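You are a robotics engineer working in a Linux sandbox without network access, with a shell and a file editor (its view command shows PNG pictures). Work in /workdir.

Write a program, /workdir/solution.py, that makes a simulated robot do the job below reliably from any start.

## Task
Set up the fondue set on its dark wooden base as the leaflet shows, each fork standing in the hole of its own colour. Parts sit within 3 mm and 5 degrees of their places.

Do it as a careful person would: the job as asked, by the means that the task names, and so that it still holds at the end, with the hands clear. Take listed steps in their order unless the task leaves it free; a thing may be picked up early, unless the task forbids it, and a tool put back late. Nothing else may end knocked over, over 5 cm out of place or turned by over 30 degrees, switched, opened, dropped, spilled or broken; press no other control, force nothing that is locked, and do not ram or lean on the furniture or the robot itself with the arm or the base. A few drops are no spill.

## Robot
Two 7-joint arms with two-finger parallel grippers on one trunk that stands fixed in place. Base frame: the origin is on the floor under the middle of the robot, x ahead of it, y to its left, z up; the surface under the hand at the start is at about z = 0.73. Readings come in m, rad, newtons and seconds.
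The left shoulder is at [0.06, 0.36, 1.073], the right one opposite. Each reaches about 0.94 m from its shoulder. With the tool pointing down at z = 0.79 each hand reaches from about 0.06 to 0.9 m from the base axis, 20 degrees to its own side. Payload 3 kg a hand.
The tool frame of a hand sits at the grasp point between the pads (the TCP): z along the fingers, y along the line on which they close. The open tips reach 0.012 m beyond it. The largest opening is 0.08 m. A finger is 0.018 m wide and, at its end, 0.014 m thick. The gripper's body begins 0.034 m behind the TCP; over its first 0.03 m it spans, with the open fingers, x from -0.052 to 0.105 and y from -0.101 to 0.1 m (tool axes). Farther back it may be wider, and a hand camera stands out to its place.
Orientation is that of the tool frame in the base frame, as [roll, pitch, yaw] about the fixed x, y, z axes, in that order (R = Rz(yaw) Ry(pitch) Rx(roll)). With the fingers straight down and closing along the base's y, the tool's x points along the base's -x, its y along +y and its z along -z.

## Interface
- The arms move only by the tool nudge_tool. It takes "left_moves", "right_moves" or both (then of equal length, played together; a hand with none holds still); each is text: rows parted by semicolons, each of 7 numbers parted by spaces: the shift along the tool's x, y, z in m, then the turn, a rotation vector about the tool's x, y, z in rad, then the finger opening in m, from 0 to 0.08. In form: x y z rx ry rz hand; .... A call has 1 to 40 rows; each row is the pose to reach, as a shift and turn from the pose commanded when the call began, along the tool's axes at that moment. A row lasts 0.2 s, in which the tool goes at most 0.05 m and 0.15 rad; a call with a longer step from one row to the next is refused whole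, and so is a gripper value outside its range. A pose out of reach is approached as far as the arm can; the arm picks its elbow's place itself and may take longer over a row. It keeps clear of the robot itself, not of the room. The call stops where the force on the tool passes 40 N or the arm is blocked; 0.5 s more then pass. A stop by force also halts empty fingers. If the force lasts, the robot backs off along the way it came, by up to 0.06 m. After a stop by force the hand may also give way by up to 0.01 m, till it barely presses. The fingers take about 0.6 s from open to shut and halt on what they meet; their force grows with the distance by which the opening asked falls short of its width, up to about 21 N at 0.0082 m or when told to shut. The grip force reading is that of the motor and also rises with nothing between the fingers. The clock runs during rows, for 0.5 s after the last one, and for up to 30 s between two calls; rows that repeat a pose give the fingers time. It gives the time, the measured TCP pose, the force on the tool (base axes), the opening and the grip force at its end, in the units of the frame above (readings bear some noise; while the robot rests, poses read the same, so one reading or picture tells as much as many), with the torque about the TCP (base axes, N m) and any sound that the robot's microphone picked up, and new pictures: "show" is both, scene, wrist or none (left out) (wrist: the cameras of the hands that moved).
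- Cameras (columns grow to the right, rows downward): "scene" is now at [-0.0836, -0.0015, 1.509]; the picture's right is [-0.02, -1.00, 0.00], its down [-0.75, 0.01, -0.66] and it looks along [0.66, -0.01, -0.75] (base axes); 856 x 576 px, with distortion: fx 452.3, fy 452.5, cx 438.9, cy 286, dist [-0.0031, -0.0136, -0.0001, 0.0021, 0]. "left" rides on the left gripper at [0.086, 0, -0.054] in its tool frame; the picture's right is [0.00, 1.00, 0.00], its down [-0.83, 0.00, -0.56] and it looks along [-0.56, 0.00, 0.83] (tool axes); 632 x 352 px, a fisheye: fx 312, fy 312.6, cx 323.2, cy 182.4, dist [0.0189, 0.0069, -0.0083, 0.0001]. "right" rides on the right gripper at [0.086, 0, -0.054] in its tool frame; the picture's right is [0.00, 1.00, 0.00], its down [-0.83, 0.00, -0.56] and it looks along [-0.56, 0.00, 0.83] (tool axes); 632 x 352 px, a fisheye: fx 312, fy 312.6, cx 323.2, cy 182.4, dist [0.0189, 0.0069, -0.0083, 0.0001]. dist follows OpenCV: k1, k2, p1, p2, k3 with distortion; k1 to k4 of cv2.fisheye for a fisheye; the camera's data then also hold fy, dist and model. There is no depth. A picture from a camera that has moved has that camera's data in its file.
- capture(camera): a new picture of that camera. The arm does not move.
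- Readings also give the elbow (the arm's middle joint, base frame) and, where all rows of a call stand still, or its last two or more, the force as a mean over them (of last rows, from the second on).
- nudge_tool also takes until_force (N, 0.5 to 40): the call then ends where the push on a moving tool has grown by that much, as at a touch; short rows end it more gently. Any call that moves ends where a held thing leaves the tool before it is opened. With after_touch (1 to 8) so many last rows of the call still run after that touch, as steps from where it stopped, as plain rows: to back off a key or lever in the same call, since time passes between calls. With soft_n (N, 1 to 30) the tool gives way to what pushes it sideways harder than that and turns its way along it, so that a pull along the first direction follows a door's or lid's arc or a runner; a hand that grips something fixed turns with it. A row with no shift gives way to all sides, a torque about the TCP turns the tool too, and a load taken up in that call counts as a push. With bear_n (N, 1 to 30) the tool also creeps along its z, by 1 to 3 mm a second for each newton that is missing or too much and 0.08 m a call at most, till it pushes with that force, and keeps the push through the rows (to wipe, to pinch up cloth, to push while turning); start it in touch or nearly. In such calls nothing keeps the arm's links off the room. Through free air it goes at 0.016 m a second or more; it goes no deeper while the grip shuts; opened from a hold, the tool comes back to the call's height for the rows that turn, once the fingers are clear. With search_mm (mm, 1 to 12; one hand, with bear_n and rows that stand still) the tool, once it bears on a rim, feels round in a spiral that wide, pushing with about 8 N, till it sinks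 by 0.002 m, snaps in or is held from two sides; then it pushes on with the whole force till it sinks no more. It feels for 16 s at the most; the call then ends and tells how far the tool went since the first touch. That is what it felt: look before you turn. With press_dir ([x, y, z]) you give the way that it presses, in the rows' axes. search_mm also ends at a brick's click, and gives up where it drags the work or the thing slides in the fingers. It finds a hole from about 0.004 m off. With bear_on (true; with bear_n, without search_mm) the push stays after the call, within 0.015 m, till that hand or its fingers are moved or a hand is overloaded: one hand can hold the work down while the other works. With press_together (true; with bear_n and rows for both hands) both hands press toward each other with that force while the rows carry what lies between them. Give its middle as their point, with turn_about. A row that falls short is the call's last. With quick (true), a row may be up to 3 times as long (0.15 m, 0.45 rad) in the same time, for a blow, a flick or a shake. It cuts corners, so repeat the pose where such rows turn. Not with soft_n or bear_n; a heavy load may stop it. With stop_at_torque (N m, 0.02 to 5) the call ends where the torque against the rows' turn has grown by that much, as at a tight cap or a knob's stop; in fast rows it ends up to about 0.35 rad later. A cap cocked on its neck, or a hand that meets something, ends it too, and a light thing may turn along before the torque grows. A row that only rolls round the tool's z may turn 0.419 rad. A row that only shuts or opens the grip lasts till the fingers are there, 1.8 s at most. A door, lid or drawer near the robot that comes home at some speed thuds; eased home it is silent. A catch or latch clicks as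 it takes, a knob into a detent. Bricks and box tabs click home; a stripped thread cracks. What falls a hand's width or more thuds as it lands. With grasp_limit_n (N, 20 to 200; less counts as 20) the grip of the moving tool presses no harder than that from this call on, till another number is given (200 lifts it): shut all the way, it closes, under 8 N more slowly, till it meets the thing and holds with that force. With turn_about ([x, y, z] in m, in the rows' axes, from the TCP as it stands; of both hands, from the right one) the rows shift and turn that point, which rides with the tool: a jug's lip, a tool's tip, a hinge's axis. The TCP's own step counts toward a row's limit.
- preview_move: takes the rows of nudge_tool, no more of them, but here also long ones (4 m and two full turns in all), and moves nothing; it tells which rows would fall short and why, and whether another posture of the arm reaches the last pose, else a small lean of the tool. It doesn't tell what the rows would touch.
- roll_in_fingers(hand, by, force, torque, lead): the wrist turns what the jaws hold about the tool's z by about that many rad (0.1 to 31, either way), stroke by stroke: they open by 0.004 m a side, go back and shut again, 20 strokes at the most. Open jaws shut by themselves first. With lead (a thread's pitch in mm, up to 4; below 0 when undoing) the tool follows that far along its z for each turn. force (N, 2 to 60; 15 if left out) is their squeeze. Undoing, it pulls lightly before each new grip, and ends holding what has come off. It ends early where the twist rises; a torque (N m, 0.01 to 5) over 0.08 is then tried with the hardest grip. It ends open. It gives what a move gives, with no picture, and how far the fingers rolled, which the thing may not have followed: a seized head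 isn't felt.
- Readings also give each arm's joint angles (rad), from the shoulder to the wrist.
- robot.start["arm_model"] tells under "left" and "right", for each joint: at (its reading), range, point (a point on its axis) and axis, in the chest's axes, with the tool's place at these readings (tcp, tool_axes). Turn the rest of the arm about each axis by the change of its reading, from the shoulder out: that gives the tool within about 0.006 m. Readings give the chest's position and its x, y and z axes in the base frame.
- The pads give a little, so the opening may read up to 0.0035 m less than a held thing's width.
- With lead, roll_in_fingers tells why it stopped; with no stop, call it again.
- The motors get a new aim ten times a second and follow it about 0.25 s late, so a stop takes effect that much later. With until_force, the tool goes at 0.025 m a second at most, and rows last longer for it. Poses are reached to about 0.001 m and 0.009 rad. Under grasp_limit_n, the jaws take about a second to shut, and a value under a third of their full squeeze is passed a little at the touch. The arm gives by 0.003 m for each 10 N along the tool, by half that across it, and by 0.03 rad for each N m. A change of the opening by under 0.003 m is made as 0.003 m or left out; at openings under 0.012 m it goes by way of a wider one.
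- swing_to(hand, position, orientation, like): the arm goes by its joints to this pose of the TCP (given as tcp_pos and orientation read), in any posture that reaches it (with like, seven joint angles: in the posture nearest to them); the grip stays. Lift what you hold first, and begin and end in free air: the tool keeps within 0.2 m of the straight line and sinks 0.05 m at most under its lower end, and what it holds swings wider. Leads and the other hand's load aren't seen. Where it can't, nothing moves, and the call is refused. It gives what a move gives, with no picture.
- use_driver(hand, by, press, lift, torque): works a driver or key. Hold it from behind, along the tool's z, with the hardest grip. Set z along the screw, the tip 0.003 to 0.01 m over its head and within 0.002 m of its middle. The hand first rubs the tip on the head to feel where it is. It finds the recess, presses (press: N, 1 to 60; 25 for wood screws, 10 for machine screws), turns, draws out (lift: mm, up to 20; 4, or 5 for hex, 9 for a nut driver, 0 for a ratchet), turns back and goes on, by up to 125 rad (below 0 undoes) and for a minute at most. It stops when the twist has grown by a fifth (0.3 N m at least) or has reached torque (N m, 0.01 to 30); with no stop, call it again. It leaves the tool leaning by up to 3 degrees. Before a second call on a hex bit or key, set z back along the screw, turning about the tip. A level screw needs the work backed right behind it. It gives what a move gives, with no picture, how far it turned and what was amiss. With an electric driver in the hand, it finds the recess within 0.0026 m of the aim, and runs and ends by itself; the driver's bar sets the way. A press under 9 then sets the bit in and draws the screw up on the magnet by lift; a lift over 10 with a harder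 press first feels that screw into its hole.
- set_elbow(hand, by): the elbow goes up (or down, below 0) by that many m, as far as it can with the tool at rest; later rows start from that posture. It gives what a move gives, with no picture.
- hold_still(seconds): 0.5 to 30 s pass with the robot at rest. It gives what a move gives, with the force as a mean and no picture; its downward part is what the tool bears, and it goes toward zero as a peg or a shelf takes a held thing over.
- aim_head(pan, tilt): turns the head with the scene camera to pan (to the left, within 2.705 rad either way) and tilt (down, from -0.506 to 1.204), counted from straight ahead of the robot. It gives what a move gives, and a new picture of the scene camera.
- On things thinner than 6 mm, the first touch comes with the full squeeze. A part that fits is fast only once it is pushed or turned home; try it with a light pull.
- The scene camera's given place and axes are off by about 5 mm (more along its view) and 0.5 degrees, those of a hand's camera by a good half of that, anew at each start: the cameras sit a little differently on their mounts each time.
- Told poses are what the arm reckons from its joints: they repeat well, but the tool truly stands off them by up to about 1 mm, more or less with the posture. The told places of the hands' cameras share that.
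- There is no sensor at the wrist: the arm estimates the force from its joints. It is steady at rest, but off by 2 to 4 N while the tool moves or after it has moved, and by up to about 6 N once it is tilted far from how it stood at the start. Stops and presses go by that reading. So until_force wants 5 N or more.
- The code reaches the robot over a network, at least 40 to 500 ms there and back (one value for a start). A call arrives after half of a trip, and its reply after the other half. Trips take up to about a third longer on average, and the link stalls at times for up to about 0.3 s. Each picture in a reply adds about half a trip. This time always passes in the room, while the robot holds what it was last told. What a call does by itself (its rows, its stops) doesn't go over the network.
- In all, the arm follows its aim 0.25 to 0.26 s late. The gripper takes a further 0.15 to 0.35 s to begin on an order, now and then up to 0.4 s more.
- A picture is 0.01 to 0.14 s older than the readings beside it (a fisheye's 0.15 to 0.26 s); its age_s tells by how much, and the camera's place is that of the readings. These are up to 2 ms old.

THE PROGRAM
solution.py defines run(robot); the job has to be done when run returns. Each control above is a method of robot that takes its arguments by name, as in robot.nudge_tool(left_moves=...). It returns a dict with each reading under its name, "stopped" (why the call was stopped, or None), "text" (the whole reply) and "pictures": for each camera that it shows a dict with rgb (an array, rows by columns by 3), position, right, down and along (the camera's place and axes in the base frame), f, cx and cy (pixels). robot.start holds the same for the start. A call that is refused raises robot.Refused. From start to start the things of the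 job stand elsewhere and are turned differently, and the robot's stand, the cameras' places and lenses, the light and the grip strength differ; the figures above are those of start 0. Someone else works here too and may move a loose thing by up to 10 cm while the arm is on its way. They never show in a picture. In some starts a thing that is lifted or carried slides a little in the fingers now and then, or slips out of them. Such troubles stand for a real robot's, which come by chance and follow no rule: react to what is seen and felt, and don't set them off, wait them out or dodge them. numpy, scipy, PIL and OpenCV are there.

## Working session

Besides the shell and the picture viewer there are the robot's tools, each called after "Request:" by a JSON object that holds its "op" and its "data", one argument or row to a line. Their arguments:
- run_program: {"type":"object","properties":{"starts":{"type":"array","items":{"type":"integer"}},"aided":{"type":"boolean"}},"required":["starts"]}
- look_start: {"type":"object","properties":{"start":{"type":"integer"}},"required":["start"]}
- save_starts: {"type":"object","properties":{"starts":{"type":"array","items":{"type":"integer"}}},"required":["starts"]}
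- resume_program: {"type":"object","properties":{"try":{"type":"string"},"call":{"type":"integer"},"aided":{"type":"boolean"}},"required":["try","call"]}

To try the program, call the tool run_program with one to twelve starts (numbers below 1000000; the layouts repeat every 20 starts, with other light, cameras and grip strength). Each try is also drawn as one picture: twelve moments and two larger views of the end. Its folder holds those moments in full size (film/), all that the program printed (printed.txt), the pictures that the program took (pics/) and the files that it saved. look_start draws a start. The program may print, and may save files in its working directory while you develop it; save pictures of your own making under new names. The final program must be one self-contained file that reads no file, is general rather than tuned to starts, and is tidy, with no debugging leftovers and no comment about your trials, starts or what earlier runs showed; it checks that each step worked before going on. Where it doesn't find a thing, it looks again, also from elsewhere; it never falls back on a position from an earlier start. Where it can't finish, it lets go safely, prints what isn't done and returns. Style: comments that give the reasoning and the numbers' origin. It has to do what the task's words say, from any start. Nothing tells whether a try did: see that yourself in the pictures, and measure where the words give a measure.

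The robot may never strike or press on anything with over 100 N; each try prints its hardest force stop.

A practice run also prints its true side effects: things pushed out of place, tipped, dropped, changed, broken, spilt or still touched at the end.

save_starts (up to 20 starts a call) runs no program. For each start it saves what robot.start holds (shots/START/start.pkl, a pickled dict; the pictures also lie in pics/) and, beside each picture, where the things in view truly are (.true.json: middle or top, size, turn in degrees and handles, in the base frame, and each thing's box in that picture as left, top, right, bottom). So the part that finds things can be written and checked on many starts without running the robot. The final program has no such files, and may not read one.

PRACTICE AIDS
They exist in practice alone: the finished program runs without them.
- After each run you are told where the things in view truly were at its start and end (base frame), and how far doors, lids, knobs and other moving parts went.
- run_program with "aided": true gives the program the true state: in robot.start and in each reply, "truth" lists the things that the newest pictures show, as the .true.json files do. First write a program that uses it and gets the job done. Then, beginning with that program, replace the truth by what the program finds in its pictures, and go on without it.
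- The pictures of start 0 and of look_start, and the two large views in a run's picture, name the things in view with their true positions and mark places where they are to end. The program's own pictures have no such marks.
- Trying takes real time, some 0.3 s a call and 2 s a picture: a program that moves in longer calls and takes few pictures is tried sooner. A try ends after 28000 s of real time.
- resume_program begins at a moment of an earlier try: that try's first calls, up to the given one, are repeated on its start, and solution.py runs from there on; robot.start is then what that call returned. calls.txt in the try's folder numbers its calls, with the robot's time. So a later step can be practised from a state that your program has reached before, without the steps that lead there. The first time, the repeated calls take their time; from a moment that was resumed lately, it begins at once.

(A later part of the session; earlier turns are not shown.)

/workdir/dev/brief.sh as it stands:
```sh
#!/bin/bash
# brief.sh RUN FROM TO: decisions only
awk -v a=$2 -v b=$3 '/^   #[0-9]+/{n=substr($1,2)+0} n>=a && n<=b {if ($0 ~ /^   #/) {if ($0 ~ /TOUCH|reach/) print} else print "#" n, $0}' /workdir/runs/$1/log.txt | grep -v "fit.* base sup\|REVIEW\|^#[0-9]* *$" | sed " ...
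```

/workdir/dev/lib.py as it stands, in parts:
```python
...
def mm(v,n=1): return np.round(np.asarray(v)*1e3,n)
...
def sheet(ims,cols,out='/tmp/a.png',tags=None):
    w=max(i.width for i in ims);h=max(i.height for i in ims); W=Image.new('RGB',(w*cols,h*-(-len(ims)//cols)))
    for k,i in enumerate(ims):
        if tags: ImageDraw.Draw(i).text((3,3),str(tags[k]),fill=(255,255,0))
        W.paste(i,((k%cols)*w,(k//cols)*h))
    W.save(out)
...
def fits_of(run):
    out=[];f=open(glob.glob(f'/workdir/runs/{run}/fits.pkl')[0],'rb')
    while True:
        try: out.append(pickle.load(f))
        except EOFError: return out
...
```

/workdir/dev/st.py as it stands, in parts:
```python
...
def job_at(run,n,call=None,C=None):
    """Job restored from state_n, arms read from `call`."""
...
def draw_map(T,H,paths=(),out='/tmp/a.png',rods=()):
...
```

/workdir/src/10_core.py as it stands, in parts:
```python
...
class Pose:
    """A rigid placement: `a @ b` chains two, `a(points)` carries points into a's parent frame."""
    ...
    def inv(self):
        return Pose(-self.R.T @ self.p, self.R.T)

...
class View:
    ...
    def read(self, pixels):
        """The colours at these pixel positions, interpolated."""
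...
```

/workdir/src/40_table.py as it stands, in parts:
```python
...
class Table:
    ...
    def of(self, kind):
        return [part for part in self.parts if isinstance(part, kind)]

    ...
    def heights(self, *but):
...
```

Request:
{"op": "run_program", "data": {
  "starts": [404,408,410,413,414,416,417,418,424,439,435,432],
  "aided": true
}}

```text
start 404: the program ran to its end; ended at 789 s after 246 calls; force stops 0; side effects: none; picture: runs/038_start404/film.png
truly, at the start (base frame, m): burner cup middle [0.713, 0.04, 0.757], turned -103.0 degrees; burner crown middle [0.809, -0.124, 0.747], turned 44.0 degrees; stand leg middle [0.735, 0.1, 0.786], turned -90.0 degrees; stand leg middle [0.735, 0.145, 0.786], turned -90.0 degrees; stand leg middle [0.735, 0.19, 0.786], turned -90.0 degrees; pot ring middle [0.555, 0.38, 0.751], turned -90.0 degrees; cheese pot middle [0.484, -0.259, 0.779], turned -173.0 degrees; splash collar middle [0.713, 0.3, 0.751], turned -90.0 degrees; fondue fork middle [0.725, -0.303, 0.836], turned -90.0 degrees; fondue fork middle [0.725, -0.177, 0.836], turned -90.0 degrees; fondue fork middle [0.725, -0.345, 0.836], turned -90.0 degrees; fondue fork middle [0.725, -0.135, 0.836], turned -90.0 degrees; fondue fork middle [0.725, -0.261, 0.836], turned -90.0 degrees; fondue fork middle [0.725, -0.219, 0.836], turned -90.0 degrees; fondue base middle [0.573, 0.05, 0.761], turned -90.0 degrees; serviette middle [0.39, -0.723, 0.747], its own corners [[0.393, -0.654, 0.733], [0.321, -0.71, 0.731], [0.37, -0.859, 0.731], [0.47, -0.72, 0.731]], 34% lying open
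truly, at the end (base frame, m): burner cup middle [0.573, 0.05, 0.767], turned 93.0 degrees; stand leg middle [0.543, -0.001, 0.794], turned -112.0 degrees; stand leg middle [0.543, 0.101, 0.794], turned -1.0 degrees; pot ring middle [0.573, 0.051, 0.833], turned 150.0 degrees; cheese pot middle [0.574, 0.051, 0.871], turned -90.0 degrees; splash collar middle [0.573, 0.05, 0.915], turned -68.0 degrees; fondue fork middle [0.523, 0.177, 0.846], turned -90.0 degrees; fondue fork middle [0.573, 0.177, 0.846], turned -90.0 degrees; fondue fork middle [0.623, 0.177, 0.846], turned -90.0 degrees; fondue fork middle [0.523, -0.077, 0.846], turned -89.0 degrees; fondue fork middle [0.573, -0.077, 0.846], turned -90.0 degrees; fondue fork middle [0.623, -0.077, 0.846], turned -90.0 degrees; serviette middle [0.39, -0.723, 0.747], its own corners [[0.393, -0.654, 0.733], [0.321, -0.71, 0.731], [0.37, -0.859, 0.731], [0.47, -0.72, 0.731]], 34% lying open
 TROUBLES  misfits cu0.2 cr0.3 le0.2 le0.1 le0.1 ri0.4 po0.5 co0.6 fo0.4 fo0.0 fo0.4 fo0.5 fo0.2 fo0.4 []

start 408: the program ran to its end; ended at 843 s after 226 calls; force stops 0; side effects: none; picture: runs/038_start408/film.png
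truly, at the start (base frame, m): burner cup middle [0.53, -0.008, 0.748], turned -167.0 degrees; burner crown middle [0.554, 0.149, 0.75], turned -169.0 degrees; stand leg middle [0.615, -0.15, 0.786], turned 90.0 degrees; stand leg middle [0.615, -0.195, 0.786], turned 90.0 degrees; stand leg middle [0.615, -0.24, 0.786], turned 90.0 degrees; pot ring middle [0.795, -0.43, 0.751], turned 90.0 degrees; cheese pot middle [0.755, 0.278, 0.779], turned -171.0 degrees; splash collar middle [0.637, -0.35, 0.751], turned 90.0 degrees; fondue fork middle [0.625, 0.253, 0.836], turned 90.0 degrees; fondue fork middle [0.625, 0.127, 0.836], turned 90.0 degrees; fondue fork middle [0.625, 0.295, 0.836], turned 90.0 degrees; fondue fork middle [0.625, 0.085, 0.836], turned 90.0 degrees; fondue fork middle [0.625, 0.211, 0.836], turned 90.0 degrees; fondue fork middle [0.625, 0.169, 0.836], turned 90.0 degrees; fondue leaflet middle [0.45, -0.3, 0.863], turned 90.0 degrees; peg middle [0.455, 0.255, 0.738], turned -175.0 degrees
truly, at the end (base frame, m): burner cup middle [0.778, -0.099, 0.767], turned 94.0 degrees; burner crown middle [0.778, -0.098, 0.79], turned -60.0 degrees; stand leg middle [0.807, -0.048, 0.794], turned -128.0 degrees; stand leg middle [0.807, -0.151, 0.794], turned 172.0 degrees; stand leg middle [0.718, -0.1, 0.794], turned 98.0 degrees; pot ring middle [0.778, -0.1, 0.833], turned -149.0 degrees; cheese pot middle [0.777, -0.099, 0.871], turned -90.0 degrees; splash collar middle [0.778, -0.099, 0.915], turned 67.0 degrees; fondue fork middle [0.827, -0.227, 0.846], turned 90.0 degrees; fondue fork middle [0.777, -0.226, 0.846], turned 90.0 degrees; fondue fork middle [0.727, -0.226, 0.846], turned 90.0 degrees; fondue fork middle [0.827, 0.028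, 0.846], turned -91.0 degrees; fondue fork middle [0.777, 0.027, 0.846], turned -90.0 degrees; fondue fork middle [0.727, 0.028, 0.846], turned 90.0 degrees; teal t-shirt middle [0.518, 0.578, 0.752], its own corners (two of the hem, then the upper outer ends) [[0.476, 0.598, 0.731], [0.511, 0.564, 0.752], [0.434, 0.645, 0.733], [0.486, 0.504, 0.731]], the middle of its top edge [0.617, 0.656, 0.734], 24% lying open; fondue leaflet middle [0.45, -0.3, 0.863], turned 90.0 degrees
 TROUBLES  misfits cu0.4 cr0.5 le0.3 le0.1 le0.3 ri0.3 po0.3 co0.2 fo0.3 fo0.5 fo0.2 fo0.5 fo0.4 fo0.3 []

start 410: the program ran to its end; ended at 664 s after 205 calls; force stops 0; side effects: none; picture: runs/038_start410/film.png
truly, at the start (base frame, m): burner cup middle [0.547, -0.032, 0.754], turned -19.0 degrees; burner crown middle [0.625, -0.12, 0.751], turned 90.0 degrees; stand leg middle [0.615, -0.2, 0.786], turned 90.0 degrees; stand leg middle [0.615, -0.245, 0.786], turned 90.0 degrees; stand leg middle [0.615, -0.29, 0.786], turned 90.0 degrees; pot ring middle [0.795, -0.48, 0.751], turned 90.0 degrees; cheese pot middle [0.784, 0.103, 0.779], turned 75.0 degrees; splash collar middle [0.637, -0.4, 0.751], turned 90.0 degrees; fondue fork middle [0.625, 0.203, 0.836], turned 90.0 degrees; fondue fork middle [0.625, 0.077, 0.836], turned 90.0 degrees; fondue fork middle [0.625, 0.245, 0.836], turned 90.0 degrees; fondue fork middle [0.625, 0.035, 0.836], turned 90.0 degrees; fondue fork middle [0.625, 0.161, 0.836], turned 90.0 degrees; fondue fork middle [0.625, 0.119, 0.836], turned 90.0 degrees; fondue leaflet middle [0.45, -0.35, 0.863], turned 90.0 degrees; peg middle [0.46, 0.15, 0.738], turned 174.0 degrees
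truly, at the end (base frame, m): burner cup middle [0.778, -0.15, 0.767], turned -10.0 degrees; burner crown middle [0.777, -0.15, 0.79], turned 120.0 degrees; stand leg middle [0.807, -0.099, 0.794], turned -157.0 degrees; stand leg middle [0.807, -0.201, 0.794], turned 166.0 degrees; stand leg middle [0.718, -0.15, 0.794], turned 76.0 degrees; pot ring middle [0.777, -0.15, 0.833], turned -150.0 degrees; cheese pot middle [0.778, -0.15, 0.871], turned 90.0 degrees; splash collar middle [0.778, -0.15, 0.915], turned 127.0 degrees; fondue fork middle [0.827, -0.277, 0.846], turned 90.0 degrees; fondue fork middle [0.777, -0.277, 0.846], turned 90.0 degrees; fondue fork middle [0.727, -0.277, 0.846], turned 90.0 degrees; fondue fork middle [0.826, -0.022, 0.846], turned 90.0 degrees; fondue fork middle [0.777, -0.023, 0.846], turned 90.0 degrees; fondue fork middle [0.727, -0.022, 0.846], turned 90.0 degrees; teal t-shirt middle [0.518, 0.528, 0.752], its own corners (two of the hem, then the upper outer ends) [[0.476, 0.548, 0.731], [0.511, 0.514, 0.752], [0.434, 0.595, 0.733], [0.486, 0.454, 0.731]], the middle of its top edge [0.617, 0.606, 0.734], 24% lying open; fondue leaflet middle [0.45, -0.35, 0.863], turned 90.0 degrees
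 TROUBLES  misfits cu0.4 cr0.1 le0.1 le0.2 le0.3 ri0.1 po0.1 co0.3 fo0.5 fo0.6 fo0.5 fo0.5 fo0.4 fo0.4 []

start 413: the program ran to its end; ended at 811 s after 223 calls; force stops 1, the hardest at 40 N; side effects: none; picture: runs/038_start413/film.png
truly, at the start (base frame, m): burner cup middle [0.467, 0.183, 0.757], turned -133.0 degrees; burner crown middle [0.438, 0.014, 0.747], turned 125.0 degrees; stand leg middle [0.515, -0.1, 0.786], turned 90.0 degrees; stand leg middle [0.515, -0.145, 0.786], turned 90.0 degrees; stand leg middle [0.515, -0.19, 0.786], turned 90.0 degrees; pot ring middle [0.695, -0.38, 0.751], turned 90.0 degrees; cheese pot middle [0.715, 0.303, 0.779], turned 54.0 degrees; splash collar middle [0.537, -0.3, 0.751], turned 90.0 degrees; fondue fork middle [0.525, 0.303, 0.836], turned 90.0 degrees; fondue fork middle [0.525, 0.177, 0.836], turned 90.0 degrees; fondue fork middle [0.525, 0.345, 0.836], turned 90.0 degrees; fondue fork middle [0.525, 0.135, 0.836], turned 90.0 degrees; fondue fork middle [0.525, 0.261, 0.836], turned 90.0 degrees; fondue fork middle [0.525, 0.219, 0.836], turned 90.0 degrees; fondue leaflet middle [0.35, -0.25, 0.863], turned 90.0 degrees; fondue parts board middle [0.615, -0.05, 0.749], turned 90.0 degrees
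truly, at the end (base frame, m): burner cup middle [0.678, -0.05, 0.767], turned -150.0 degrees; burner crown middle [0.678, -0.05, 0.79], turned -120.0 degrees; stand leg middle [0.707, -0.101, 0.794], turned 91.0 degrees; stand leg middle [0.618, -0.05, 0.794], turned 90.0 degrees; pot ring middle [0.677, -0.051, 0.833], turned 90.0 degrees; cheese pot middle [0.678, -0.051, 0.871], turned 90.0 degrees; splash collar middle [0.677, -0.051, 0.915], turned 118.0 degrees; fondue fork middle [0.727, -0.176, 0.846], turned -90.0 degrees; fondue fork middle [0.677, -0.177, 0.846], turned 90.0 degrees; fondue fork middle [0.627, -0.177, 0.846], turned 90.0 degrees; fondue fork middle [0.727, 0.078, 0.846], turned 90.0 degrees; fondue fork middle [0.677, 0.077, 0.846], turned 90.0 degrees; fondue fork middle [0.627, 0.077, 0.846], turned 90.0 degrees; teal t-shirt middle [0.418, 0.628, 0.752], its own corners (two of the hem, then the upper outer ends) [[0.376, 0.648, 0.731], [0.411, 0.614, 0.752], [0.334, 0.695, 0.733], [0.386, 0.554, 0.731]], the middle of its top edge [0.517, 0.706, 0.734], 24% lying open
 TROUBLES #93 stopped in row 1 (right hand): the force on the  misfits cu0.1 cr0.3 le0.2 le0.3 le0.1 ri0.2 po0.4 co1.0 fo0.4 fo0.4 fo0.2 fo0.2 fo0.2 fo0.4 []

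start 414: the program ran to its end; ended at 755 s after 220 calls; force stops 0; side effects: none; picture: runs/038_start414/film.png
truly, at the start (base frame, m): burner cup middle [0.59, -0.081, 0.757], turned 36.0 degrees; burner crown middle [0.48, -0.016, 0.742], turned 96.0 degrees; stand leg middle [0.565, -0.15, 0.786], turned 90.0 degrees; stand leg middle [0.565, -0.195, 0.786], turned 90.0 degrees; stand leg middle [0.565, -0.24, 0.786], turned 90.0 degrees; pot ring middle [0.745, -0.43, 0.751], turned 90.0 degrees; cheese pot middle [0.803, 0.189, 0.779], turned 26.0 degrees; splash collar middle [0.587, -0.35, 0.751], turned 90.0 degrees; fondue fork middle [0.575, 0.253, 0.836], turned 90.0 degrees; fondue fork middle [0.575, 0.127, 0.836], turned 90.0 degrees; fondue fork middle [0.575, 0.295, 0.836], turned 90.0 degrees; fondue fork middle [0.575, 0.085, 0.836], turned 90.0 degrees; fondue fork middle [0.575, 0.211, 0.836], turned 90.0 degrees; fondue fork middle [0.575, 0.169, 0.836], turned 90.0 degrees; fondue leaflet middle [0.4, -0.3, 0.863], turned 90.0 degrees; fondue parts board middle [0.665, -0.1, 0.749], turned 90.0 degrees
truly, at the end (base frame, m): burner cup middle [0.727, -0.099, 0.767], turned 27.0 degrees; burner crown middle [0.726, -0.1, 0.79], turned -180.0 degrees; stand leg middle [0.757, -0.049, 0.794], turned 174.0 degrees; stand leg middle [0.756, -0.151, 0.794], turned 121.0 degrees; stand leg middle [0.668, -0.1, 0.794], turned 99.0 degrees; pot ring middle [0.727, -0.099, 0.833], turned -150.0 degrees; cheese pot middle [0.727, -0.1, 0.871], turned 91.0 degrees; splash collar middle [0.728, -0.1, 0.915], turned 114.0 degrees; fondue fork middle [0.777, -0.227, 0.846], turned 90.0 degrees; fondue fork middle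 [0.727, -0.227, 0.846], turned 89.0 degrees; fondue fork middle [0.677, -0.227, 0.846], turned 90.0 degrees; fondue fork middle [0.777, 0.027, 0.846], turned 90.0 degrees; fondue fork middle [0.727, 0.027, 0.846], turned 90.0 degrees; fondue fork middle [0.677, 0.027, 0.846], turned 90.0 degrees; teal t-shirt middle [0.468, 0.578, 0.752], its own corners (two of the hem, then the upper outer ends) [[0.426, 0.598, 0.731], [0.461, 0.564, 0.752], [0.384, 0.645, 0.733], [0.436, 0.504, 0.731]], the middle of its top edge [0.568, 0.656, 0.734], 24% lying open; fondue leaflet middle [0.4, -0.3, 0.863], turned 90.0 degrees
 TROUBLES  misfits cu0.4 cr0.4 le0.3 le0.3 le0.1 ri0.3 po0.1 co0.7 fo0.5 fo0.1 fo0.5 fo0.3 fo0.4 fo0.2 []

start 416: the program ran to its end; ended at 640 s after 148 calls; force stops 0; side effects: none; picture: runs/038_start416/film.png
truly, at the start (base frame, m): burner cup middle [0.553, 0.081, 0.756], turned 30.0 degrees; burner crown middle [0.648, 0.016, 0.751], turned 106.0 degrees; stand leg middle [0.615, -0.1, 0.786], turned 90.0 degrees; stand leg middle [0.615, -0.145, 0.786], turned 90.0 degrees; stand leg middle [0.615, -0.19, 0.786], turned 90.0 degrees; pot ring middle [0.795, -0.38, 0.751], turned 90.0 degrees; cheese pot middle [0.82, 0.277, 0.779], turned 87.0 degrees; splash collar middle [0.637, -0.3, 0.751], turned 90.0 degrees; fondue fork middle [0.625, 0.303, 0.836], turned 90.0 degrees; fondue fork middle [0.625, 0.177, 0.836], turned 90.0 degrees; fondue fork middle [0.625, 0.345, 0.836], turned 90.0 degrees; fondue fork middle [0.625, 0.135, 0.836], turned 90.0 degrees; fondue fork middle [0.625, 0.261, 0.836], turned 90.0 degrees; fondue fork middle [0.625, 0.219, 0.836], turned 90.0 degrees; fondue leaflet middle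 [0.45, -0.25, 0.863], turned 90.0 degrees; fondue parts board middle [0.715, -0.05, 0.749], turned 90.0 degrees
truly, at the end (base frame, m): burner cup middle [0.777, -0.051, 0.767], turned -76.0 degrees; burner crown middle [0.777, -0.051, 0.79], turned 31.0 degrees; stand leg middle [0.807, 0.002, 0.794], turned -120.0 degrees; stand leg middle [0.648, -0.187, 0.746], turned 22.0 degrees; stand leg middle [0.615, -0.19, 0.786], turned 90.0 degrees; pot ring middle [0.795, -0.38, 0.751], turned 90.0 degrees; cheese pot middle [0.82, 0.277, 0.779], turned 87.0 degrees; splash collar middle [0.637, -0.3, 0.751], turned 90.0 degrees; fondue fork middle [0.625, 0.303, 0.836], turned 90.0 degrees; fondue fork middle [0.625, 0.177, 0.836], turned 90.0 degrees; fondue fork middle [0.625, 0.345, 0.836], turned 90.0 degrees; fondue fork middle [0.625, 0.135, 0.836], turned 90.0 degrees; fondue fork middle [0.625, 0.261, 0.836], turned 90.0 degrees; fondue fork middle [0.625, 0.219, 0.836], turned 90.0 degrees; teal t-shirt middle [0.518, 0.628, 0.752], its own corners (two of the hem, then the upper outer ends) [[0.476, 0.648, 0.731], [0.511, 0.614, 0.752], [0.434, 0.695, 0.733], [0.486, 0.554, 0.731]], the middle of its top edge [0.617, 0.706, 0.734], 24% lying open
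 TROUBLES #73 the leg has slid too far in the fingers to be ca, #91 SLIP, #99 no grip on the leg had room and reach, #108 no grip on the leg had room and reach, #117 no grip on the leg had room and reach, #125 no grip on the leg had room and reach, #134 no grip on the leg had room and reach, #142 no grip on the leg had room and reach, #147 the leg did not get to its place misfits cu0.7 cr0.6 le0.1 leinf le58.1 ri113.4 po114.6 co110.2 fo174.2 fo128.7 fo177.6 fo71.1 fo80.0 fo59.2 ['Not done: the leg did not get to its place. Not in place: leg, leg, ring, pot, collar, fork, fork, fork, fork, fork, fork.\n']

start 417: the program ran to its end; ended at 666 s after 205 calls; force stops 0; side effects: none; picture: runs/038_start417/film.png
truly, at the start (base frame, m): burner cup middle [0.557, -0.079, 0.757], turned 9.0 degrees; burner crown middle [0.439, -0.018, 0.747], turned -55.0 degrees; stand leg middle [0.515, -0.15, 0.786], turned 90.0 degrees; stand leg middle [0.515, -0.195, 0.786], turned 90.0 degrees; stand leg middle [0.515, -0.24, 0.786], turned 90.0 degrees; pot ring middle [0.695, -0.43, 0.751], turned 90.0 degrees; cheese pot middle [0.75, 0.181, 0.779], turned 7.0 degrees; splash collar middle [0.537, -0.35, 0.751], turned 90.0 degrees; fondue fork middle [0.525, 0.253, 0.836], turned 90.0 degrees; fondue fork middle [0.525, 0.127, 0.836], turned 90.0 degrees; fondue fork middle [0.525, 0.295, 0.836], turned 90.0 degrees; fondue fork middle [0.525, 0.085, 0.836], turned 90.0 degrees; fondue fork middle [0.525, 0.211, 0.836], turned 90.0 degrees; fondue fork middle [0.525, 0.169, 0.836], turned 90.0 degrees; fondue base middle [0.677, -0.1, 0.761], turned 90.0 degrees; fondue parts board middle [0.615, -0.1, 0.749], turned 90.0 degrees
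truly, at the end (base frame, m): burner cup middle [0.678, -0.1, 0.767], turned 10.0 degrees; burner crown middle [0.678, -0.1, 0.79], turned -90.0 degrees; stand leg middle [0.707, -0.151, 0.794], turned 91.0 degrees; stand leg middle [0.618, -0.1, 0.794], turned 99.0 degrees; pot ring middle [0.677, -0.101, 0.833], turned -150.0 degrees; cheese pot middle [0.677, -0.1, 0.871], turned 90.0 degrees; splash collar middle [0.677, -0.1, 0.915], turned 104.0 degrees; fondue fork middle [0.727, -0.226, 0.846], turned 90.0 degrees; fondue fork middle [0.677, -0.226, 0.846], turned 90.0 degrees; fondue fork middle [0.627, -0.227, 0.846], turned -90.0 degrees; fondue fork middle [0.727, 0.027, 0.846], turned 90.0 degrees; fondue fork middle [0.677, 0.027, 0.846], turned 90.0 degrees; fondue fork middle [0.627, 0.028, 0.846], turned 90.0 degrees; teal t-shirt middle [0.418, 0.578, 0.752], its own corners (two of the hem, then the upper outer ends) [[0.376, 0.598, 0.731], [0.411, 0.564, 0.752], [0.334, 0.645, 0.733], [0.386, 0.504, 0.731]], the middle of its top edge [0.517, 0.656, 0.734], 24% lying open; fondue leaflet middle [0.35, -0.3, 0.863], turned 90.0 degrees
 TROUBLES  misfits cu0.4 cr0.3 le0.1 le0.2 le0.1 ri0.2 po0.1 co0.2 fo0.5 fo0.8 fo0.2 fo0.2 fo0.1 fo0.2 []

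start 418: the program ran to its end; ended at 709 s after 203 calls; force stops 0; side effects: none; picture: runs/038_start418/film.png
truly, at the start (base frame, m): burner cup middle [0.454, 0.238, 0.756], turned 128.0 degrees; burner crown middle [0.497, 0.06, 0.751], turned 149.0 degrees; stand leg middle [0.515, -0.1, 0.786], turned 90.0 degrees; stand leg middle [0.515, -0.145, 0.786], turned 90.0 degrees; stand leg middle [0.515, -0.19, 0.786], turned 90.0 degrees; pot ring middle [0.695, -0.38, 0.751], turned 90.0 degrees; cheese pot middle [0.708, 0.3, 0.779], turned -31.0 degrees; splash collar middle [0.537, -0.3, 0.751], turned 90.0 degrees; fondue fork middle [0.525, 0.303, 0.836], turned 90.0 degrees; fondue fork middle [0.525, 0.177, 0.836], turned 90.0 degrees; fondue fork middle [0.525, 0.345, 0.836], turned 90.0 degrees; fondue fork middle [0.525, 0.135, 0.836], turned 90.0 degrees; fondue fork middle [0.525, 0.261, 0.836], turned 90.0 degrees; fondue fork middle [0.525, 0.219, 0.836], turned 90.0 degrees; peg middle [0.355, 0.305, 0.738], turned -175.0 degrees; fondue base middle [0.677, -0.05, 0.761], turned 90.0 degrees
truly, at the end (base frame, m): burner cup middle [0.676, -0.05, 0.767], turned 145.0 degrees; burner crown middle [0.677, -0.05, 0.79], turned 60.0 degrees; stand leg middle [0.706, -0.101, 0.794], turned 83.0 degrees; stand leg middle [0.618, -0.05, 0.794], turned 90.0 degrees; pot ring middle [0.676, -0.05, 0.833], turned -150.0 degrees; cheese pot middle [0.677, -0.05, 0.871], turned -90.0 degrees; splash collar middle [0.677, -0.049, 0.915], turned 113.0 degrees; fondue fork middle [0.727, -0.177, 0.846], turned 90.0 degrees; fondue fork middle [0.677, -0.176, 0.846], turned 90.0 degrees; fondue fork middle [0.627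, -0.177, 0.846], turned -90.0 degrees; fondue fork middle [0.727, 0.077, 0.846], turned 90.0 degrees; fondue fork middle [0.677, 0.077, 0.846], turned 90.0 degrees; fondue fork middle [0.627, 0.077, 0.846], turned 90.0 degrees; teal t-shirt middle [0.418, 0.628, 0.752], its own corners (two of the hem, then the upper outer ends) [[0.376, 0.648, 0.731], [0.411, 0.614, 0.752], [0.334, 0.695, 0.733], [0.386, 0.554, 0.731]], the middle of its top edge [0.517, 0.706, 0.734], 24% lying open
 TROUBLES  misfits cu0.4 cr0.4 le0.2 le0.3 le0.3 ri0.3 po0.1 co0.4 fo0.5 fo0.5 fo0.3 fo0.1 fo0.2 fo0.1 []

start 424: the program ran to its end; ended at 823 s after 234 calls; force stops 0; side effects: none; picture: runs/038_start424/film.png
truly, at the start (base frame, m): burner cup middle [0.713, 0.04, 0.757], turned -103.0 degrees; burner crown middle [0.809, -0.124, 0.747], turned 44.0 degrees; stand leg middle [0.735, 0.1, 0.786], turned -90.0 degrees; stand leg middle [0.735, 0.145, 0.786], turned -90.0 degrees; stand leg middle [0.735, 0.19, 0.786], turned -90.0 degrees; pot ring middle [0.555, 0.38, 0.751], turned -90.0 degrees; cheese pot middle [0.484, -0.259, 0.779], turned -173.0 degrees; splash collar middle [0.713, 0.3, 0.751], turned -90.0 degrees; fondue fork middle [0.725, -0.303, 0.836], turned -90.0 degrees; fondue fork middle [0.725, -0.177, 0.836], turned -90.0 degrees; fondue fork middle [0.725, -0.345, 0.836], turned -90.0 degrees; fondue fork middle [0.725, -0.135, 0.836], turned -90.0 degrees; fondue fork middle [0.725, -0.261, 0.836], turned -90.0 degrees; fondue fork middle [0.725, -0.219, 0.836], turned -90.0 degrees; fondue base middle [0.573, 0.05, 0.761], turned -90.0 degrees; fondue parts board middle [0.635, 0.05, 0.749], turned -90.0 degrees
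truly, at the end (base frame, m): burner cup middle [0.573, 0.05, 0.767], turned 92.0 degrees; stand leg middle [0.543, -0.002, 0.794], turned -104.0 degrees; stand leg middle [0.543, 0.101, 0.794], turned -2.0 degrees; pot ring middle [0.572, 0.049, 0.833], turned 150.0 degrees; cheese pot middle [0.572, 0.049, 0.871], turned -90.0 degrees; splash collar middle [0.572, 0.049, 0.915], turned -90.0 degrees; fondue fork middle [0.523, 0.177, 0.846], turned -91.0 degrees; fondue fork middle [0.573, 0.177, 0.846], turned -90.0 degrees; fondue fork middle [0.623, 0.177, 0.846], turned -90.0 degrees; fondue fork middle [0.523, -0.077, 0.846], turned -90.0 degrees; fondue fork middle [0.573, -0.077, 0.846], turned -90.0 degrees; fondue fork middle [0.623, -0.077, 0.846], turned -90.0 degrees; serviette middle [0.39, -0.723, 0.747], its own corners [[0.393, -0.654, 0.733], [0.321, -0.71, 0.731], [0.37, -0.859, 0.731], [0.47, -0.72, 0.731]], 34% lying open
 TROUBLES  misfits cu0.4 cr0.3 le0.4 le0.1 le0.4 ri0.4 po0.3 co0.3 fo0.4 fo0.1 fo0.5 fo0.5 fo0.1 fo0.1 []

start 439: the program ran to its end; ended at 880 s after 190 calls; force stops 0; side effects: none; picture: runs/038_start439/film.png
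truly, at the start (base frame, m): burner cup middle [0.586, 0.106, 0.757], turned 97.0 degrees; burner crown middle [0.543, -0.064, 0.751], turned 143.0 degrees; stand leg middle [0.515, -0.15, 0.786], turned 90.0 degrees; stand leg middle [0.515, -0.195, 0.786], turned 90.0 degrees; stand leg middle [0.515, -0.24, 0.786], turned 90.0 degrees; pot ring middle [0.695, -0.43, 0.751], turned 90.0 degrees; cheese pot middle [0.652, 0.262, 0.779], turned -164.0 degrees; splash collar middle [0.537, -0.35, 0.751], turned 90.0 degrees; fondue fork middle [0.525, 0.253, 0.836], turned 90.0 degrees; fondue fork middle [0.525, 0.127, 0.836], turned 90.0 degrees; fondue fork middle [0.525, 0.295, 0.836], turned 90.0 degrees; fondue fork middle [0.525, 0.085, 0.836], turned 90.0 degrees; fondue fork middle [0.525, 0.211, 0.836], turned 90.0 degrees; fondue fork middle [0.525, 0.169, 0.836], turned 90.0 degrees; fondue base middle [0.677, -0.1, 0.761], turned 90.0 degrees; fondue leaflet middle [0.35, -0.3, 0.863], turned 90.0 degrees
truly, at the end (base frame, m): burner cup middle [0.676, -0.1, 0.767], turned 111.0 degrees; burner crown middle [0.677, -0.1, 0.79], turned 149.0 degrees; stand leg middle [0.706, -0.049, 0.794], turned 105.0 degrees; stand leg middle [0.707, -0.151, 0.794], turned 91.0 degrees; stand leg middle [0.569, -0.137, 0.746], turned -26.0 degrees; pot ring middle [0.695, -0.43, 0.751], turned 90.0 degrees; cheese pot middle [0.652, 0.262, 0.779], turned -164.0 degrees; splash collar middle [0.537, -0.35, 0.751], turned 90.0 degrees; fondue fork middle [0.525, 0.253, 0.836], turned 90.0 degrees; fondue fork middle [0.525, 0.127, 0.836], turned 90.0 degrees; fondue fork middle [0.525, 0.295, 0.836], turned 90.0 degrees; fondue fork middle [0.525, 0.085,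 0.836], turned 90.0 degrees; fondue fork middle [0.525, 0.211, 0.836], turned 90.0 degrees; fondue fork middle [0.525, 0.169, 0.836], turned 90.0 degrees; teal t-shirt middle [0.418, 0.578, 0.752], its own corners (two of the hem, then the upper outer ends) [[0.376, 0.598, 0.731], [0.411, 0.564, 0.752], [0.334, 0.645, 0.733], [0.386, 0.504, 0.731]], the middle of its top edge [0.517, 0.656, 0.734], 24% lying open; fondue leaflet middle [0.35, -0.3, 0.863], turned 90.0 degrees
 TROUBLES #114 SLIP, #131 no grip on the leg had room and reach, #139 no grip on the leg had room and reach, #145 no grip on the leg had room and reach, #153 no grip on the leg had room and reach, #159 no grip on the leg had room and reach, #165 no grip on the leg had room and reach, #185 no grip on the leg had room and reach, #189 the leg did not get to its place misfits cu0.6 cr0.5 le0.2 le0.2 leinf ri113.4 po125.2 co110.0 fo173.9 fo128.5 fo177.6 fo70.4 fo79.7 fo58.6 ['Not done: the leg did not get to its place. Not in place: leg, ring, pot, collar, fork, fork, fork, fork, fork, fork.\n']

start 435: the program ran to its end; ended at 917 s after 266 calls; force stops 0; side effects: none; picture: runs/038_start435/film.png
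truly, at the start (base frame, m): burner cup middle [0.481, 0.031, 0.752], turned -64.0 degrees; burner crown middle [0.594, 0.059, 0.751], turned -144.0 degrees; stand leg middle [0.565, -0.1, 0.786], turned 90.0 degrees; stand leg middle [0.565, -0.145, 0.786], turned 90.0 degrees; stand leg middle [0.565, -0.19, 0.786], turned 90.0 degrees; pot ring middle [0.745, -0.38, 0.751], turned 90.0 degrees; cheese pot middle [0.828, 0.233, 0.778], turned -165.0 degrees; splash collar middle [0.587, -0.3, 0.751], turned 90.0 degrees; fondue fork middle [0.575, 0.303, 0.836], turned 90.0 degrees; fondue fork middle [0.575, 0.177, 0.836], turned 90.0 degrees; fondue fork middle [0.575, 0.345, 0.836], turned 90.0 degrees; fondue fork middle [0.575, 0.135, 0.836], turned 90.0 degrees; fondue fork middle [0.575, 0.261, 0.836], turned 90.0 degrees; fondue fork middle [0.575, 0.219, 0.836], turned 90.0 degrees; peg middle [0.405, 0.305, 0.738], turned -175.0 degrees; fondue leaflet middle [0.4, -0.25, 0.863], turned 90.0 degrees
truly, at the end (base frame, m): burner cup middle [0.727, -0.05, 0.767], turned -52.0 degrees; burner crown middle [0.727, -0.05, 0.79], turned 180.0 degrees; stand leg middle [0.757, 0.001, 0.794], turned -157.0 degrees; stand leg middle [0.757, -0.101, 0.794], turned 128.0 degrees; stand leg middle [0.668, -0.05, 0.794], turned 90.0 degrees; pot ring middle [0.726, -0.05, 0.833], turned -150.0 degrees; cheese pot middle [0.727, -0.05, 0.871], turned -90.0 degrees; splash collar middle [0.727, -0.05, 0.915], turned 60.0 degrees; fondue fork middle [0.777, -0.177, 0.846], turned -90.0 degrees; fondue fork middle [0.727, -0.177, 0.846], turned 90.0 degrees; fondue fork middle [0.677, -0.177, 0.846], turned -90.0 degrees; fondue fork middle [0.777, 0.077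, 0.846], turned 90.0 degrees; fondue fork middle [0.726, 0.077, 0.846], turned 90.0 degrees; fondue fork middle [0.676, 0.077, 0.846], turned 90.0 degrees; teal t-shirt middle [0.468, 0.628, 0.752], its own corners (two of the hem, then the upper outer ends) [[0.426, 0.648, 0.731], [0.461, 0.614, 0.752], [0.384, 0.695, 0.733], [0.436, 0.554, 0.731]], the middle of its top edge [0.567, 0.706, 0.734], 24% lying open
 TROUBLES #24 the fingers met something on the way to the cup, #105 SLIP, #175 SLIP, #216 the fork has slid too far in the fingers to be c misfits cu0.4 cr0.2 le0.2 le0.2 le0.1 ri0.3 po0.2 co1.0 fo0.4 fo0.3 fo0.2 fo0.1 fo0.2 fo0.2 []

start 432: the program ran to its end; ended at 625 s after 187 calls; force stops 0; side effects: none; picture: runs/038_start432/film.png
truly, at the start (base frame, m): burner cup middle [0.466, 0.21, 0.757], turned 140.0 degrees; burner crown middle [0.45, 0.106, 0.748], turned -153.0 degrees; stand leg middle [0.515, -0.1, 0.786], turned 90.0 degrees; stand leg middle [0.515, -0.145, 0.786], turned 90.0 degrees; stand leg middle [0.515, -0.19, 0.786], turned 90.0 degrees; pot ring middle [0.695, -0.38, 0.751], turned 90.0 degrees; cheese pot middle [0.669, 0.327, 0.779], turned -20.0 degrees; splash collar middle [0.537, -0.3, 0.751], turned 90.0 degrees; fondue fork middle [0.525, 0.303, 0.836], turned 90.0 degrees; fondue fork middle [0.525, 0.177, 0.836], turned 90.0 degrees; fondue fork middle [0.525, 0.345, 0.836], turned 90.0 degrees; fondue fork middle [0.525, 0.135, 0.836], turned 90.0 degrees; fondue fork middle [0.525, 0.261, 0.836], turned 90.0 degrees; fondue fork middle [0.525, 0.219, 0.836], turned 90.0 degrees; peg middle [0.36, 0.25, 0.738], turned 174.0 degrees; peg middle [0.355, 0.305, 0.738], turned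 -175.0 degrees
truly, at the end (base frame, m): burner cup middle [0.678, -0.05, 0.767], turned 111.0 degrees; burner crown middle [0.679, -0.05, 0.79], turned -151.0 degrees; stand leg middle [0.706, -0.102, 0.794], turned 83.0 degrees; stand leg middle [0.618, -0.05, 0.794], turned 90.0 degrees; pot ring middle [0.676, -0.05, 0.833], turned -150.0 degrees; cheese pot middle [0.677, -0.051, 0.871], turned -90.0 degrees; splash collar middle [0.677, -0.05, 0.915], turned 83.0 degrees; fondue fork middle [0.727, -0.177, 0.846], turned 90.0 degrees; fondue fork middle [0.677, -0.177, 0.846], turned 90.0 degrees; fondue fork middle [0.627, -0.177, 0.846], turned -90.0 degrees; fondue fork middle [0.727, 0.077, 0.846], turned 90.0 degrees; fondue fork middle [0.677, 0.077, 0.846], turned 90.0 degrees; fondue fork middle [0.627, 0.077, 0.846], turned 90.0 degrees; teal t-shirt middle [0.418, 0.628, 0.752], its own corners (two of the hem, then the upper outer ends) [[0.376, 0.648, 0.731], [0.411, 0.614, 0.752], [0.334, 0.695, 0.733], [0.386, 0.554, 0.731]], the middle of its top edge [0.518, 0.706, 0.734], 24% lying open
 TROUBLES  misfits cu0.5 cr0.5 le0.2 le0.2 le0.2 ri0.2 po0.1 co0.3 fo0.3 fo0.2 fo0.1 fo0.2 fo0.1 fo0.0 []
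```

```bash
cd /workdir; dev/brief.sh 038_start416 66 110 190
```

```text
#68 fit[62] leg sup 0.72 view 1.00 p [806.2 1.7 751.6] tilt 1.0 yaw -120.2 |  [-0.1 -0.3 1.1] tilt 0.0 yaw -120.0
#68 => leg off [ 0.3 -1.1 0.1] tilt 0.9 yaw 150.0 misfit 0.37
#68 CARRY leg
#68 plan leg right score 1.00 lean 15 grip [ 0. -0. 60.] target [-51. -30. 12.]
#70 fit[63] leg sup 0.93 view 1.00 p [ 615.8 -145. 743.1] tilt 0.7 yaw 89.8 |  [ 0.3 -0.2 0.6] tilt 0.0 yaw 90.0
#70 plan leg right score 0.97 lean 14 grip [ 0. 0. 60.] target [-51. -30. 12.]
#70 GRASP leg right score 0.97 lean 14 grip [ 0. 0. 60.] target [-51. -30. 12.]
#73 fit[64] leg sup 0.81 view 1.00 p [ 616.1 -145.7 759.4] tilt 1.3 yaw 89.8 held tcp [ 0.3 -0.4 82. ] best 0.82 [ 0. 0. -0.] |  [ 0.1 -0.8 1.9] tilt 0.0 yaw 93.0
#73 INSERT leg
#74 fit[65] leg sup 0.83 view 1.00 p [ 612.8 -143.2 781.4] tilt 0.3 yaw 89.8 kept tcp [ 0.3 -0.4 82. ] best 0.83 [-0.6 -0.5 2.4] |  [-0. -0.4 1.9] tilt 1.0 yaw 93.0
#75 fit[67] leg sup 0.79 view 1.00 p [ 616.4 -145.5 758.8] tilt 0.3 yaw 89.8 kept tcp [ 0.3 -0.4 82. ] best 0.80 [-0.2 -0.1 0.5] |  [ 0.5 -0.7 1.3] tilt 1.0 yaw 93.0
#76 fit[69] leg sup 0.79 view 1.00 p [ 616.1 -144.4 755.1] tilt 0.3 yaw 89.8 kept tcp [ 0.3 -0.4 82. ] best 0.80 [ 0. 0.2 -1.1] |  [ 0.3 -0.6 1.6] tilt 1.0 yaw 93.0
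#77 fit[71] leg sup 0.80 view 1.00 p [ 615.4 -144.7 754.3] tilt 0.3 yaw 89.8 kept tcp [ 0.3 -0.4 82. ] best 0.81 [-1.2 -0.9 -0.3] |  [-0.5 -0.9 1.8] tilt 1.0 yaw 93.0
 #78 t257 R rows 13 {uf6} -> p [ 616.4 -144.1 826.1] F [-0.7 0.3 0.7] w 14.1 TOUCH e6/0 
#81 fit[73] leg sup 0.96 view 1.00 p [ 615.7 -144.8 743. ] tilt 0.5 yaw 89.7 |  [ 0.3 -0.8 0.5] tilt 0.0 yaw 93.0
#81 leg: the leg has slid too far in the fingers to be carried
#81 CHECK_BOARD 
#85 fit[75] leg sup 0.91 view 1.00 p [807.1 2.1 752.2] tilt 0.8 yaw -119.9 |  [-0.4 0.5 1.7] tilt 0.0 yaw -120.0
#85 CARRY leg
#85 plan leg right score 0.93 lean 15 grip [ 0. 0. 60.] target [-51. -29. 12.]
#87 fit[76] leg sup 0.95 view 1.00 p [ 616. -145.2 743.7] tilt 0.5 yaw 90.1 |  [ 0.6 -1.3 1.2] tilt 0.0 yaw 93.0
#87 plan leg right score 0.93 lean 15 grip [ 0. -0. 60.] target [-51. -29. 12.]
#87 GRASP leg right score 0.93 lean 15 grip [ 0. -0. 60.] target [-51. -29. 12.]
#90 fit[77] leg sup 0.77 view 0.82 p [ 615.4 -145.1 781.7] tilt 0.9 yaw 90.1 held tcp [ 0. -0.1 59.9] best 0.78 [-0.2 -0.1 0.6] |  [-0.3 -1.1 1.2] tilt 0.0 yaw 93.0
#90 INSERT leg
 #91 t302 R rows 18 {pic} -> p [ 684.1 -128.2 850.6] F [-0.9 1.6 -0.3] w 0.0 TOUCH e70/-12
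#93 fit[78] leg sup 0.12 view 1.00 p [ 685.7 -118.2 741.1] tilt 0.1 yaw 90.0 loose NOSHOW |  [37.8 68.8 38.6] tilt 90.0 yaw 22.0
#93 find leg True 5s
#93 fit[79] leg sup 0.83 view 1.00 p [ 664.4 -226.6 746.9] tilt 85.1 yaw -158.2 FOUND |  [0.3 0.6 4.6] tilt 90.0 yaw 22.0
#93 leg: stopped in row 7 (right hand): the held thing left the tool; the commanded pose is now the measured one
#93 CHECK_BOARD 
#96 fit[81] leg sup 0.92 view 1.00 p [806.8 1.7 751.7] tilt 0.6 yaw -119.8 |  [-0.6 -0. 1.2] tilt 0.0 yaw -120.0
#96 CARRY leg
#96 CONFIRM leg
#98 fit[82] leg sup 0.85 view 0.66 p [ 662.9 -228.2 750.6] tilt 92.3 yaw -159.4 loose |  [-0.3 -0.5 2.9] tilt 90.0 yaw 22.0
#99 fit[83] leg sup 0.75 view 1.00 p [ 664.7 -228. 748.1] tilt 90.6 yaw -158.1 LOCATE True first 0.84 dihedral 47 |  [ 0.6 -0.7 1.6] tilt 90.0 yaw 22.0
#99 plan leg left score -2.95 lean 90 grip [-0. -0. 60.] target [-51. -30. 12.]
#99 plan leg left score -2.95 lean 90 grip [-0. -0. 60.] target [-51. -30. 12.]
#99 plan leg left score -2.95 lean 90 grip [-0. -0. 60.] target [-51. -30. 12.]
#99 plan leg left score -2.95 lean 90 grip [-0. -0. 60.] target [-51. -30. 12.]
#99 DRAW_OUT leg
#99 TAKE_APART leg
#99 plan leg left score -2.95 lean 90 grip [-0. -0. 60.] target [-95. 163. 3.]
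#99 leg: no grip on the leg had room and reach
#99 CHECK_BOARD 
#103 fit[85] leg sup 0.91 view 1.00 p [807.1 1.9 752.5] tilt 0.9 yaw -119.8 |  [-0.4 0.3 2. ] tilt 0.0 yaw -120.0
#103 CARRY leg
#103 SEEK leg
#105 find leg True 5s
#105 fit[86] leg sup 0.89 view 0.89 p [ 664.3 -226.8 746.5] tilt 88.2 yaw -157.3 FOUND |  [-0.5 0.3 1.9] tilt 90.0 yaw 22.0
#105 CONFIRM leg
#107 fit[87] leg sup 0.82 view 0.67 p [ 662.2 -229. 751.2] tilt 92.1 yaw -159.4 loose |  [-1. -1.3 3.6] tilt 90.0 yaw 22.0
#108 fit[88] leg sup 0.78 view 0.99 p [ 664.8 -227.9 747. ] tilt 90.3 yaw -158.1 LOCATE True first 0.85 dihedral 48 |  [ 0.6 -0.5 0.8] tilt 90.0 yaw 22.0
#108 plan leg left score -2.93 lean 90 grip [-0. -0. 60.] target [-51. -30. 12.]
#108 plan leg left score -2.93 lean 90 grip [-0. -0. 60.] target [-51. -30. 12.]
#108 plan leg left score -2.93 lean 90 grip [-0. -0. 60.] target [-51. -30. 12.]
#108 plan leg left score -2.93 lean 90 grip [-0. -0. 60.] target [-51. -30. 12.]
#108 DRAW_OUT leg
#108 TAKE_APART leg
#108 plan leg left score -2.93 lean 90 grip [-0. -0. 60.] target [-95. 163. 3.]
#108 leg: no grip on the leg had room and reach
#108 CHECK_BOARD 
```

```bash
cd /workdir && dev/brief.sh 038_start439 108 140 190
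```

```text
#109 fit[99] leg sup 0.92 view 1.00 p [ 706.4 -151.6 751. ] tilt 0.4 yaw 90.1 |  [-0.8 -0.4 0.5] tilt 0.0 yaw 91.0
#109 => leg off [-0.4 0.1 -0.1] tilt 0.3 yaw 0.0 misfit 0.14
#109 CARRY leg
#109 plan leg right score 1.00 lean 7 grip [ 0. -0. 60.] target [ 0. 59. 12.]
#110 fit[100] leg sup 0.92 view 1.00 p [ 515. -240. 742.2] tilt 0.3 yaw 90.1 |  [ 0.1 0.2 -0.3] tilt 0.0 yaw 90.0
#110 plan leg right score 1.00 lean 8 grip [-0. 0. 60.] target [ 0. 59. 12.]
#110 GRASP leg right score 1.00 lean 8 grip [-0. 0. 60.] target [ 0. 59. 12.]
#113 fit[101] leg sup 0.84 view 0.92 p [ 514.6 -239.4 780.3] tilt 0.4 yaw 90.1 held tcp [ 0. -0.4 60.4] best 0.84 [-0.4 -0.1 1. ] |  [-0.5 0.9 -0.2] tilt 0.0 yaw 90.0
#113 INSERT leg
 #114 t400 R rows 9 {pic} -> p [ 576.6 -157.9 847.8] F [-0.5 -0.8 0. ] w 0.0 TOUCH e34/-2
#116 fit[102] leg sup 0.35 view 1.00 p [ 548.9 -149.9 739.2] tilt 0.2 yaw 90.0 loose NOSHOW |  [-5.1 7.9 36.7] tilt 90.0 yaw -33.0
#116 find leg True 5s
#116 fit[103] leg sup 0.88 view 1.00 p [ 528.9 -196.4 752.4] tilt 94.7 yaw 146.5 FOUND |  [-1.2 -2.1 2.8] tilt 90.0 yaw -33.0
#116 leg: stopped in row 5 (right hand): the held thing left the tool; the commanded pose is now the measured one
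#116 CHECK_BOARD 
#119 fit[105] leg sup 0.95 view 1.00 p [706.8 -49.8 750.9] tilt 0.9 yaw 104.9 |  [ 0.1 -0.9 0.4] tilt 0.0 yaw 105.0
#119 fit[107] leg sup 0.97 view 1.00 p [ 707.1 -152.5 751.1] tilt 1.0 yaw 89.9 |  [-0.6 -1.2 0.6] tilt 0.0 yaw 91.0
#119 CARRY leg
#119 CONFIRM leg
#120 fit[108] leg sup 0.81 view 0.94 p [ 529.3 -196.3 746.5] tilt 89.9 yaw 147.6 loose |  [-1.3 -1.6 0.5] tilt 90.0 yaw -33.0
#121 fit[109] leg sup 0.92 view 1.00 p [ 530.5 -195.5 745.6] tilt 90.3 yaw 147.3 LOCATE True first 0.77 dihedral 44 |  [ 0. -0.9 -0.6] tilt 90.0 yaw -33.0
#121 plan leg left score -2.93 lean 90 grip [-0. -0. 60.] target [ 0. 59. 12.]
#121 plan leg left score -2.93 lean 90 grip [-0. -0. 60.] target [ 0. 59. 12.]
#121 plan leg left score -2.93 lean 90 grip [-0. -0. 60.] target [ 0. 59. 12.]
#121 plan leg left score -2.93 lean 90 grip [-0. -0. 60.] target [ 0. 59. 12.]
#121 DRAW_OUT leg
 #125 t467 L rows 26 {uf6} -> p [ 561. -162.4 766.1] F [3. 0. 1.1] w 0.0 TOUCH e59/-10 
#128 CONFIRM leg
#130 fit[110] leg sup 0.78 view 1.00 p [ 549. -176.3 746. ] tilt 90.4 yaw 153.5 loose |  [-0.7 -0.3 -0.3] tilt 90.0 yaw -26.0
#131 fit[111] leg sup 0.84 view 0.99 p [ 549.6 -175.9 745.5] tilt 90.2 yaw 153.7 LOCATE True first 0.74 dihedral 51 |  [-0.1 0.1 -0.7] tilt 90.0 yaw -26.0
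#131 plan leg left score -2.93 lean 90 grip [-0. -0. 60.] target [ 0. 59. 12.]
#131 plan leg left score -2.93 lean 90 grip [-0. -0. 60.] target [ 0. 59. 12.]
#131 plan leg left score -2.93 lean 90 grip [-0. -0. 60.] target [ 0. 59. 12.]
#131 plan leg left score -2.93 lean 90 grip [-0. -0. 60.] target [ 0. 59. 12.]
#131 DRAW_OUT leg
#131 TAKE_APART leg
#131 plan leg left score -2.93 lean 90 grip [-0. -0. 60.] target [-140. 163. 3.]
#131 leg: no grip on the leg had room and reach
#131 CHECK_BOARD 
#135 fit[113] leg sup 0.95 view 1.00 p [706.4 -49.7 750.9] tilt 0.9 yaw 105.0 |  [-0.3 -0.9 0.4] tilt 0.0 yaw 105.0
#135 fit[115] leg sup 0.94 view 1.00 p [ 707.1 -152.3 751.1] tilt 1.0 yaw 90.0 |  [-0.7 -1. 0.6] tilt 0.0 yaw 91.0
#135 CARRY leg
#135 SEEK leg
#136 find leg True 5s
#136 fit[116] leg sup 0.75 view 1.00 p [ 548.7 -177.5 747.1] tilt 90.7 yaw 153.6 FOUND |  [-0.9 -1.6 0.5] tilt 90.0 yaw -26.0
#136 CONFIRM leg
#137 fit[117] leg sup 0.91 view 1.00 p [ 549.5 -176.8 745.7] tilt 91.0 yaw 153.3 loose |  [ 0. -0.9 -1.1] tilt 90.0 yaw -26.0
#138 fit[118] leg sup 0.88 view 1.00 p [ 549.6 -176.5 745.9] tilt 90.5 yaw 153.7 LOCATE True first 0.76 dihedral 50 |  [-0.2 -0.5 -0.5] tilt 90.0 yaw -26.0
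#138 plan leg right score 0.24 lean 31 LAY o30 grip [-0. 9. 28.] target [-180. -78. 7.]
#139 fit[119] leg sup 0.78 view 1.00 p [ 549.9 -175.4 745.7] tilt 90.6 yaw 153.7 loose |  [ 0.2 0.6 -0.7] tilt 90.0 yaw -26.0
#139 plan leg right score -1.00 lean 90 grip [-0. -0. 60.] target [-50. 163. 3.]
#139 plan leg left score -2.96 lean 90 grip [-0. -0. 60.] target [ 0. 59. 12.]
#139 plan leg left score -2.96 lean 90 grip [-0. -0. 60.] target [ 0. 59. 12.]
#139 plan leg left score -2.96 lean 90 grip [-0. -0. 60.] target [ 0. 59. 12.]
#139 plan leg left score -2.96 lean 90 grip [-0. -0. 60.] target [ 0. 59. 12.]
#139 DRAW_OUT leg
#139 TAKE_APART leg
#139 plan leg left score -2.96 lean 90 grip [-0. -0. 60.] target [-140. 163. 3.]
#139 leg: no grip on the leg had room and reach
#139 CHECK_BOARD 
```

```bash
cd /workdir && ls runs/038_start416/state* runs/038_start439/state* | xargs -n1 basename | tr '\n' ' '; cat > /tmp/t4.py <<'E'
exec(open('/workdir/dev/st.py').read())
ims=[]
for run,n,call in (('038_start416',96,99),('038_start439',119,121),('038_start439',135,131)):
    s,C=job_at(run,n,call); T=s.table; F=fits_of(run)
    rod=[p for p in T.of(Leg) if p.fallen or p.lost][0]
    f=[f for f in F if f['call']==call and f['name']=='leg'][-1]; pose=Pose(*f['pose']); rod.pose=T.base.inv()@pose; rod.lost=False
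    print(run,'local ends',mm(rod.pose([[0,0,0],[0,0,.087]]),0))
    im=draw_map(T,T.heights(rod),out=None,rods=[pose([[0,0,0],[0,0,.087]])])
    c=pose(rod.middle); u=im.shape[1]-int(((c[1]+1)/.0025-180)*2); v=im.shape[0]-int((c[0]/.0025-120)*2)
    im=np.pad(im,((200,200),(200,200),(0,0)))[v+40:v+360,u+40:u+360]
    ims.append(Image.fromarray(im[...,::-1]).resize((480,480)))
    pic=list(C[call][2]['pictures'].values())[0]['rgb']; ims.append(Image.fromarray(pic).rotate(180).resize((480,267)))
sheet(ims[::2]+ims[1::2],3)
E
python3 /tmp/t4.py
```

```text
state_015.pkl state_029.pkl state_044.pkl state_055.pkl state_068.pkl state_085.pkl state_096.pkl state_103.pkl state_113.pkl state_121.pkl state_130.pkl state_138.pkl state_014.pkl state_028.pkl state_051.pkl state_063.pkl state_074.pkl state_086.pkl state_098.pkl state_109.pkl state_119.pkl state_135.pkl state_142.pkl state_148.pkl state_156.pkl state_162.pkl state_169.pkl 038_start416 local ends [[-178.  113.    8.]
 [ -97.  145.    7.]]
038_start439 local ends [[-95. 146.   6.]
 [-22.  99.   6.]]
038_start439 local ends [[-75. 127.   6.]
 [  3.  89.   6.]]
```

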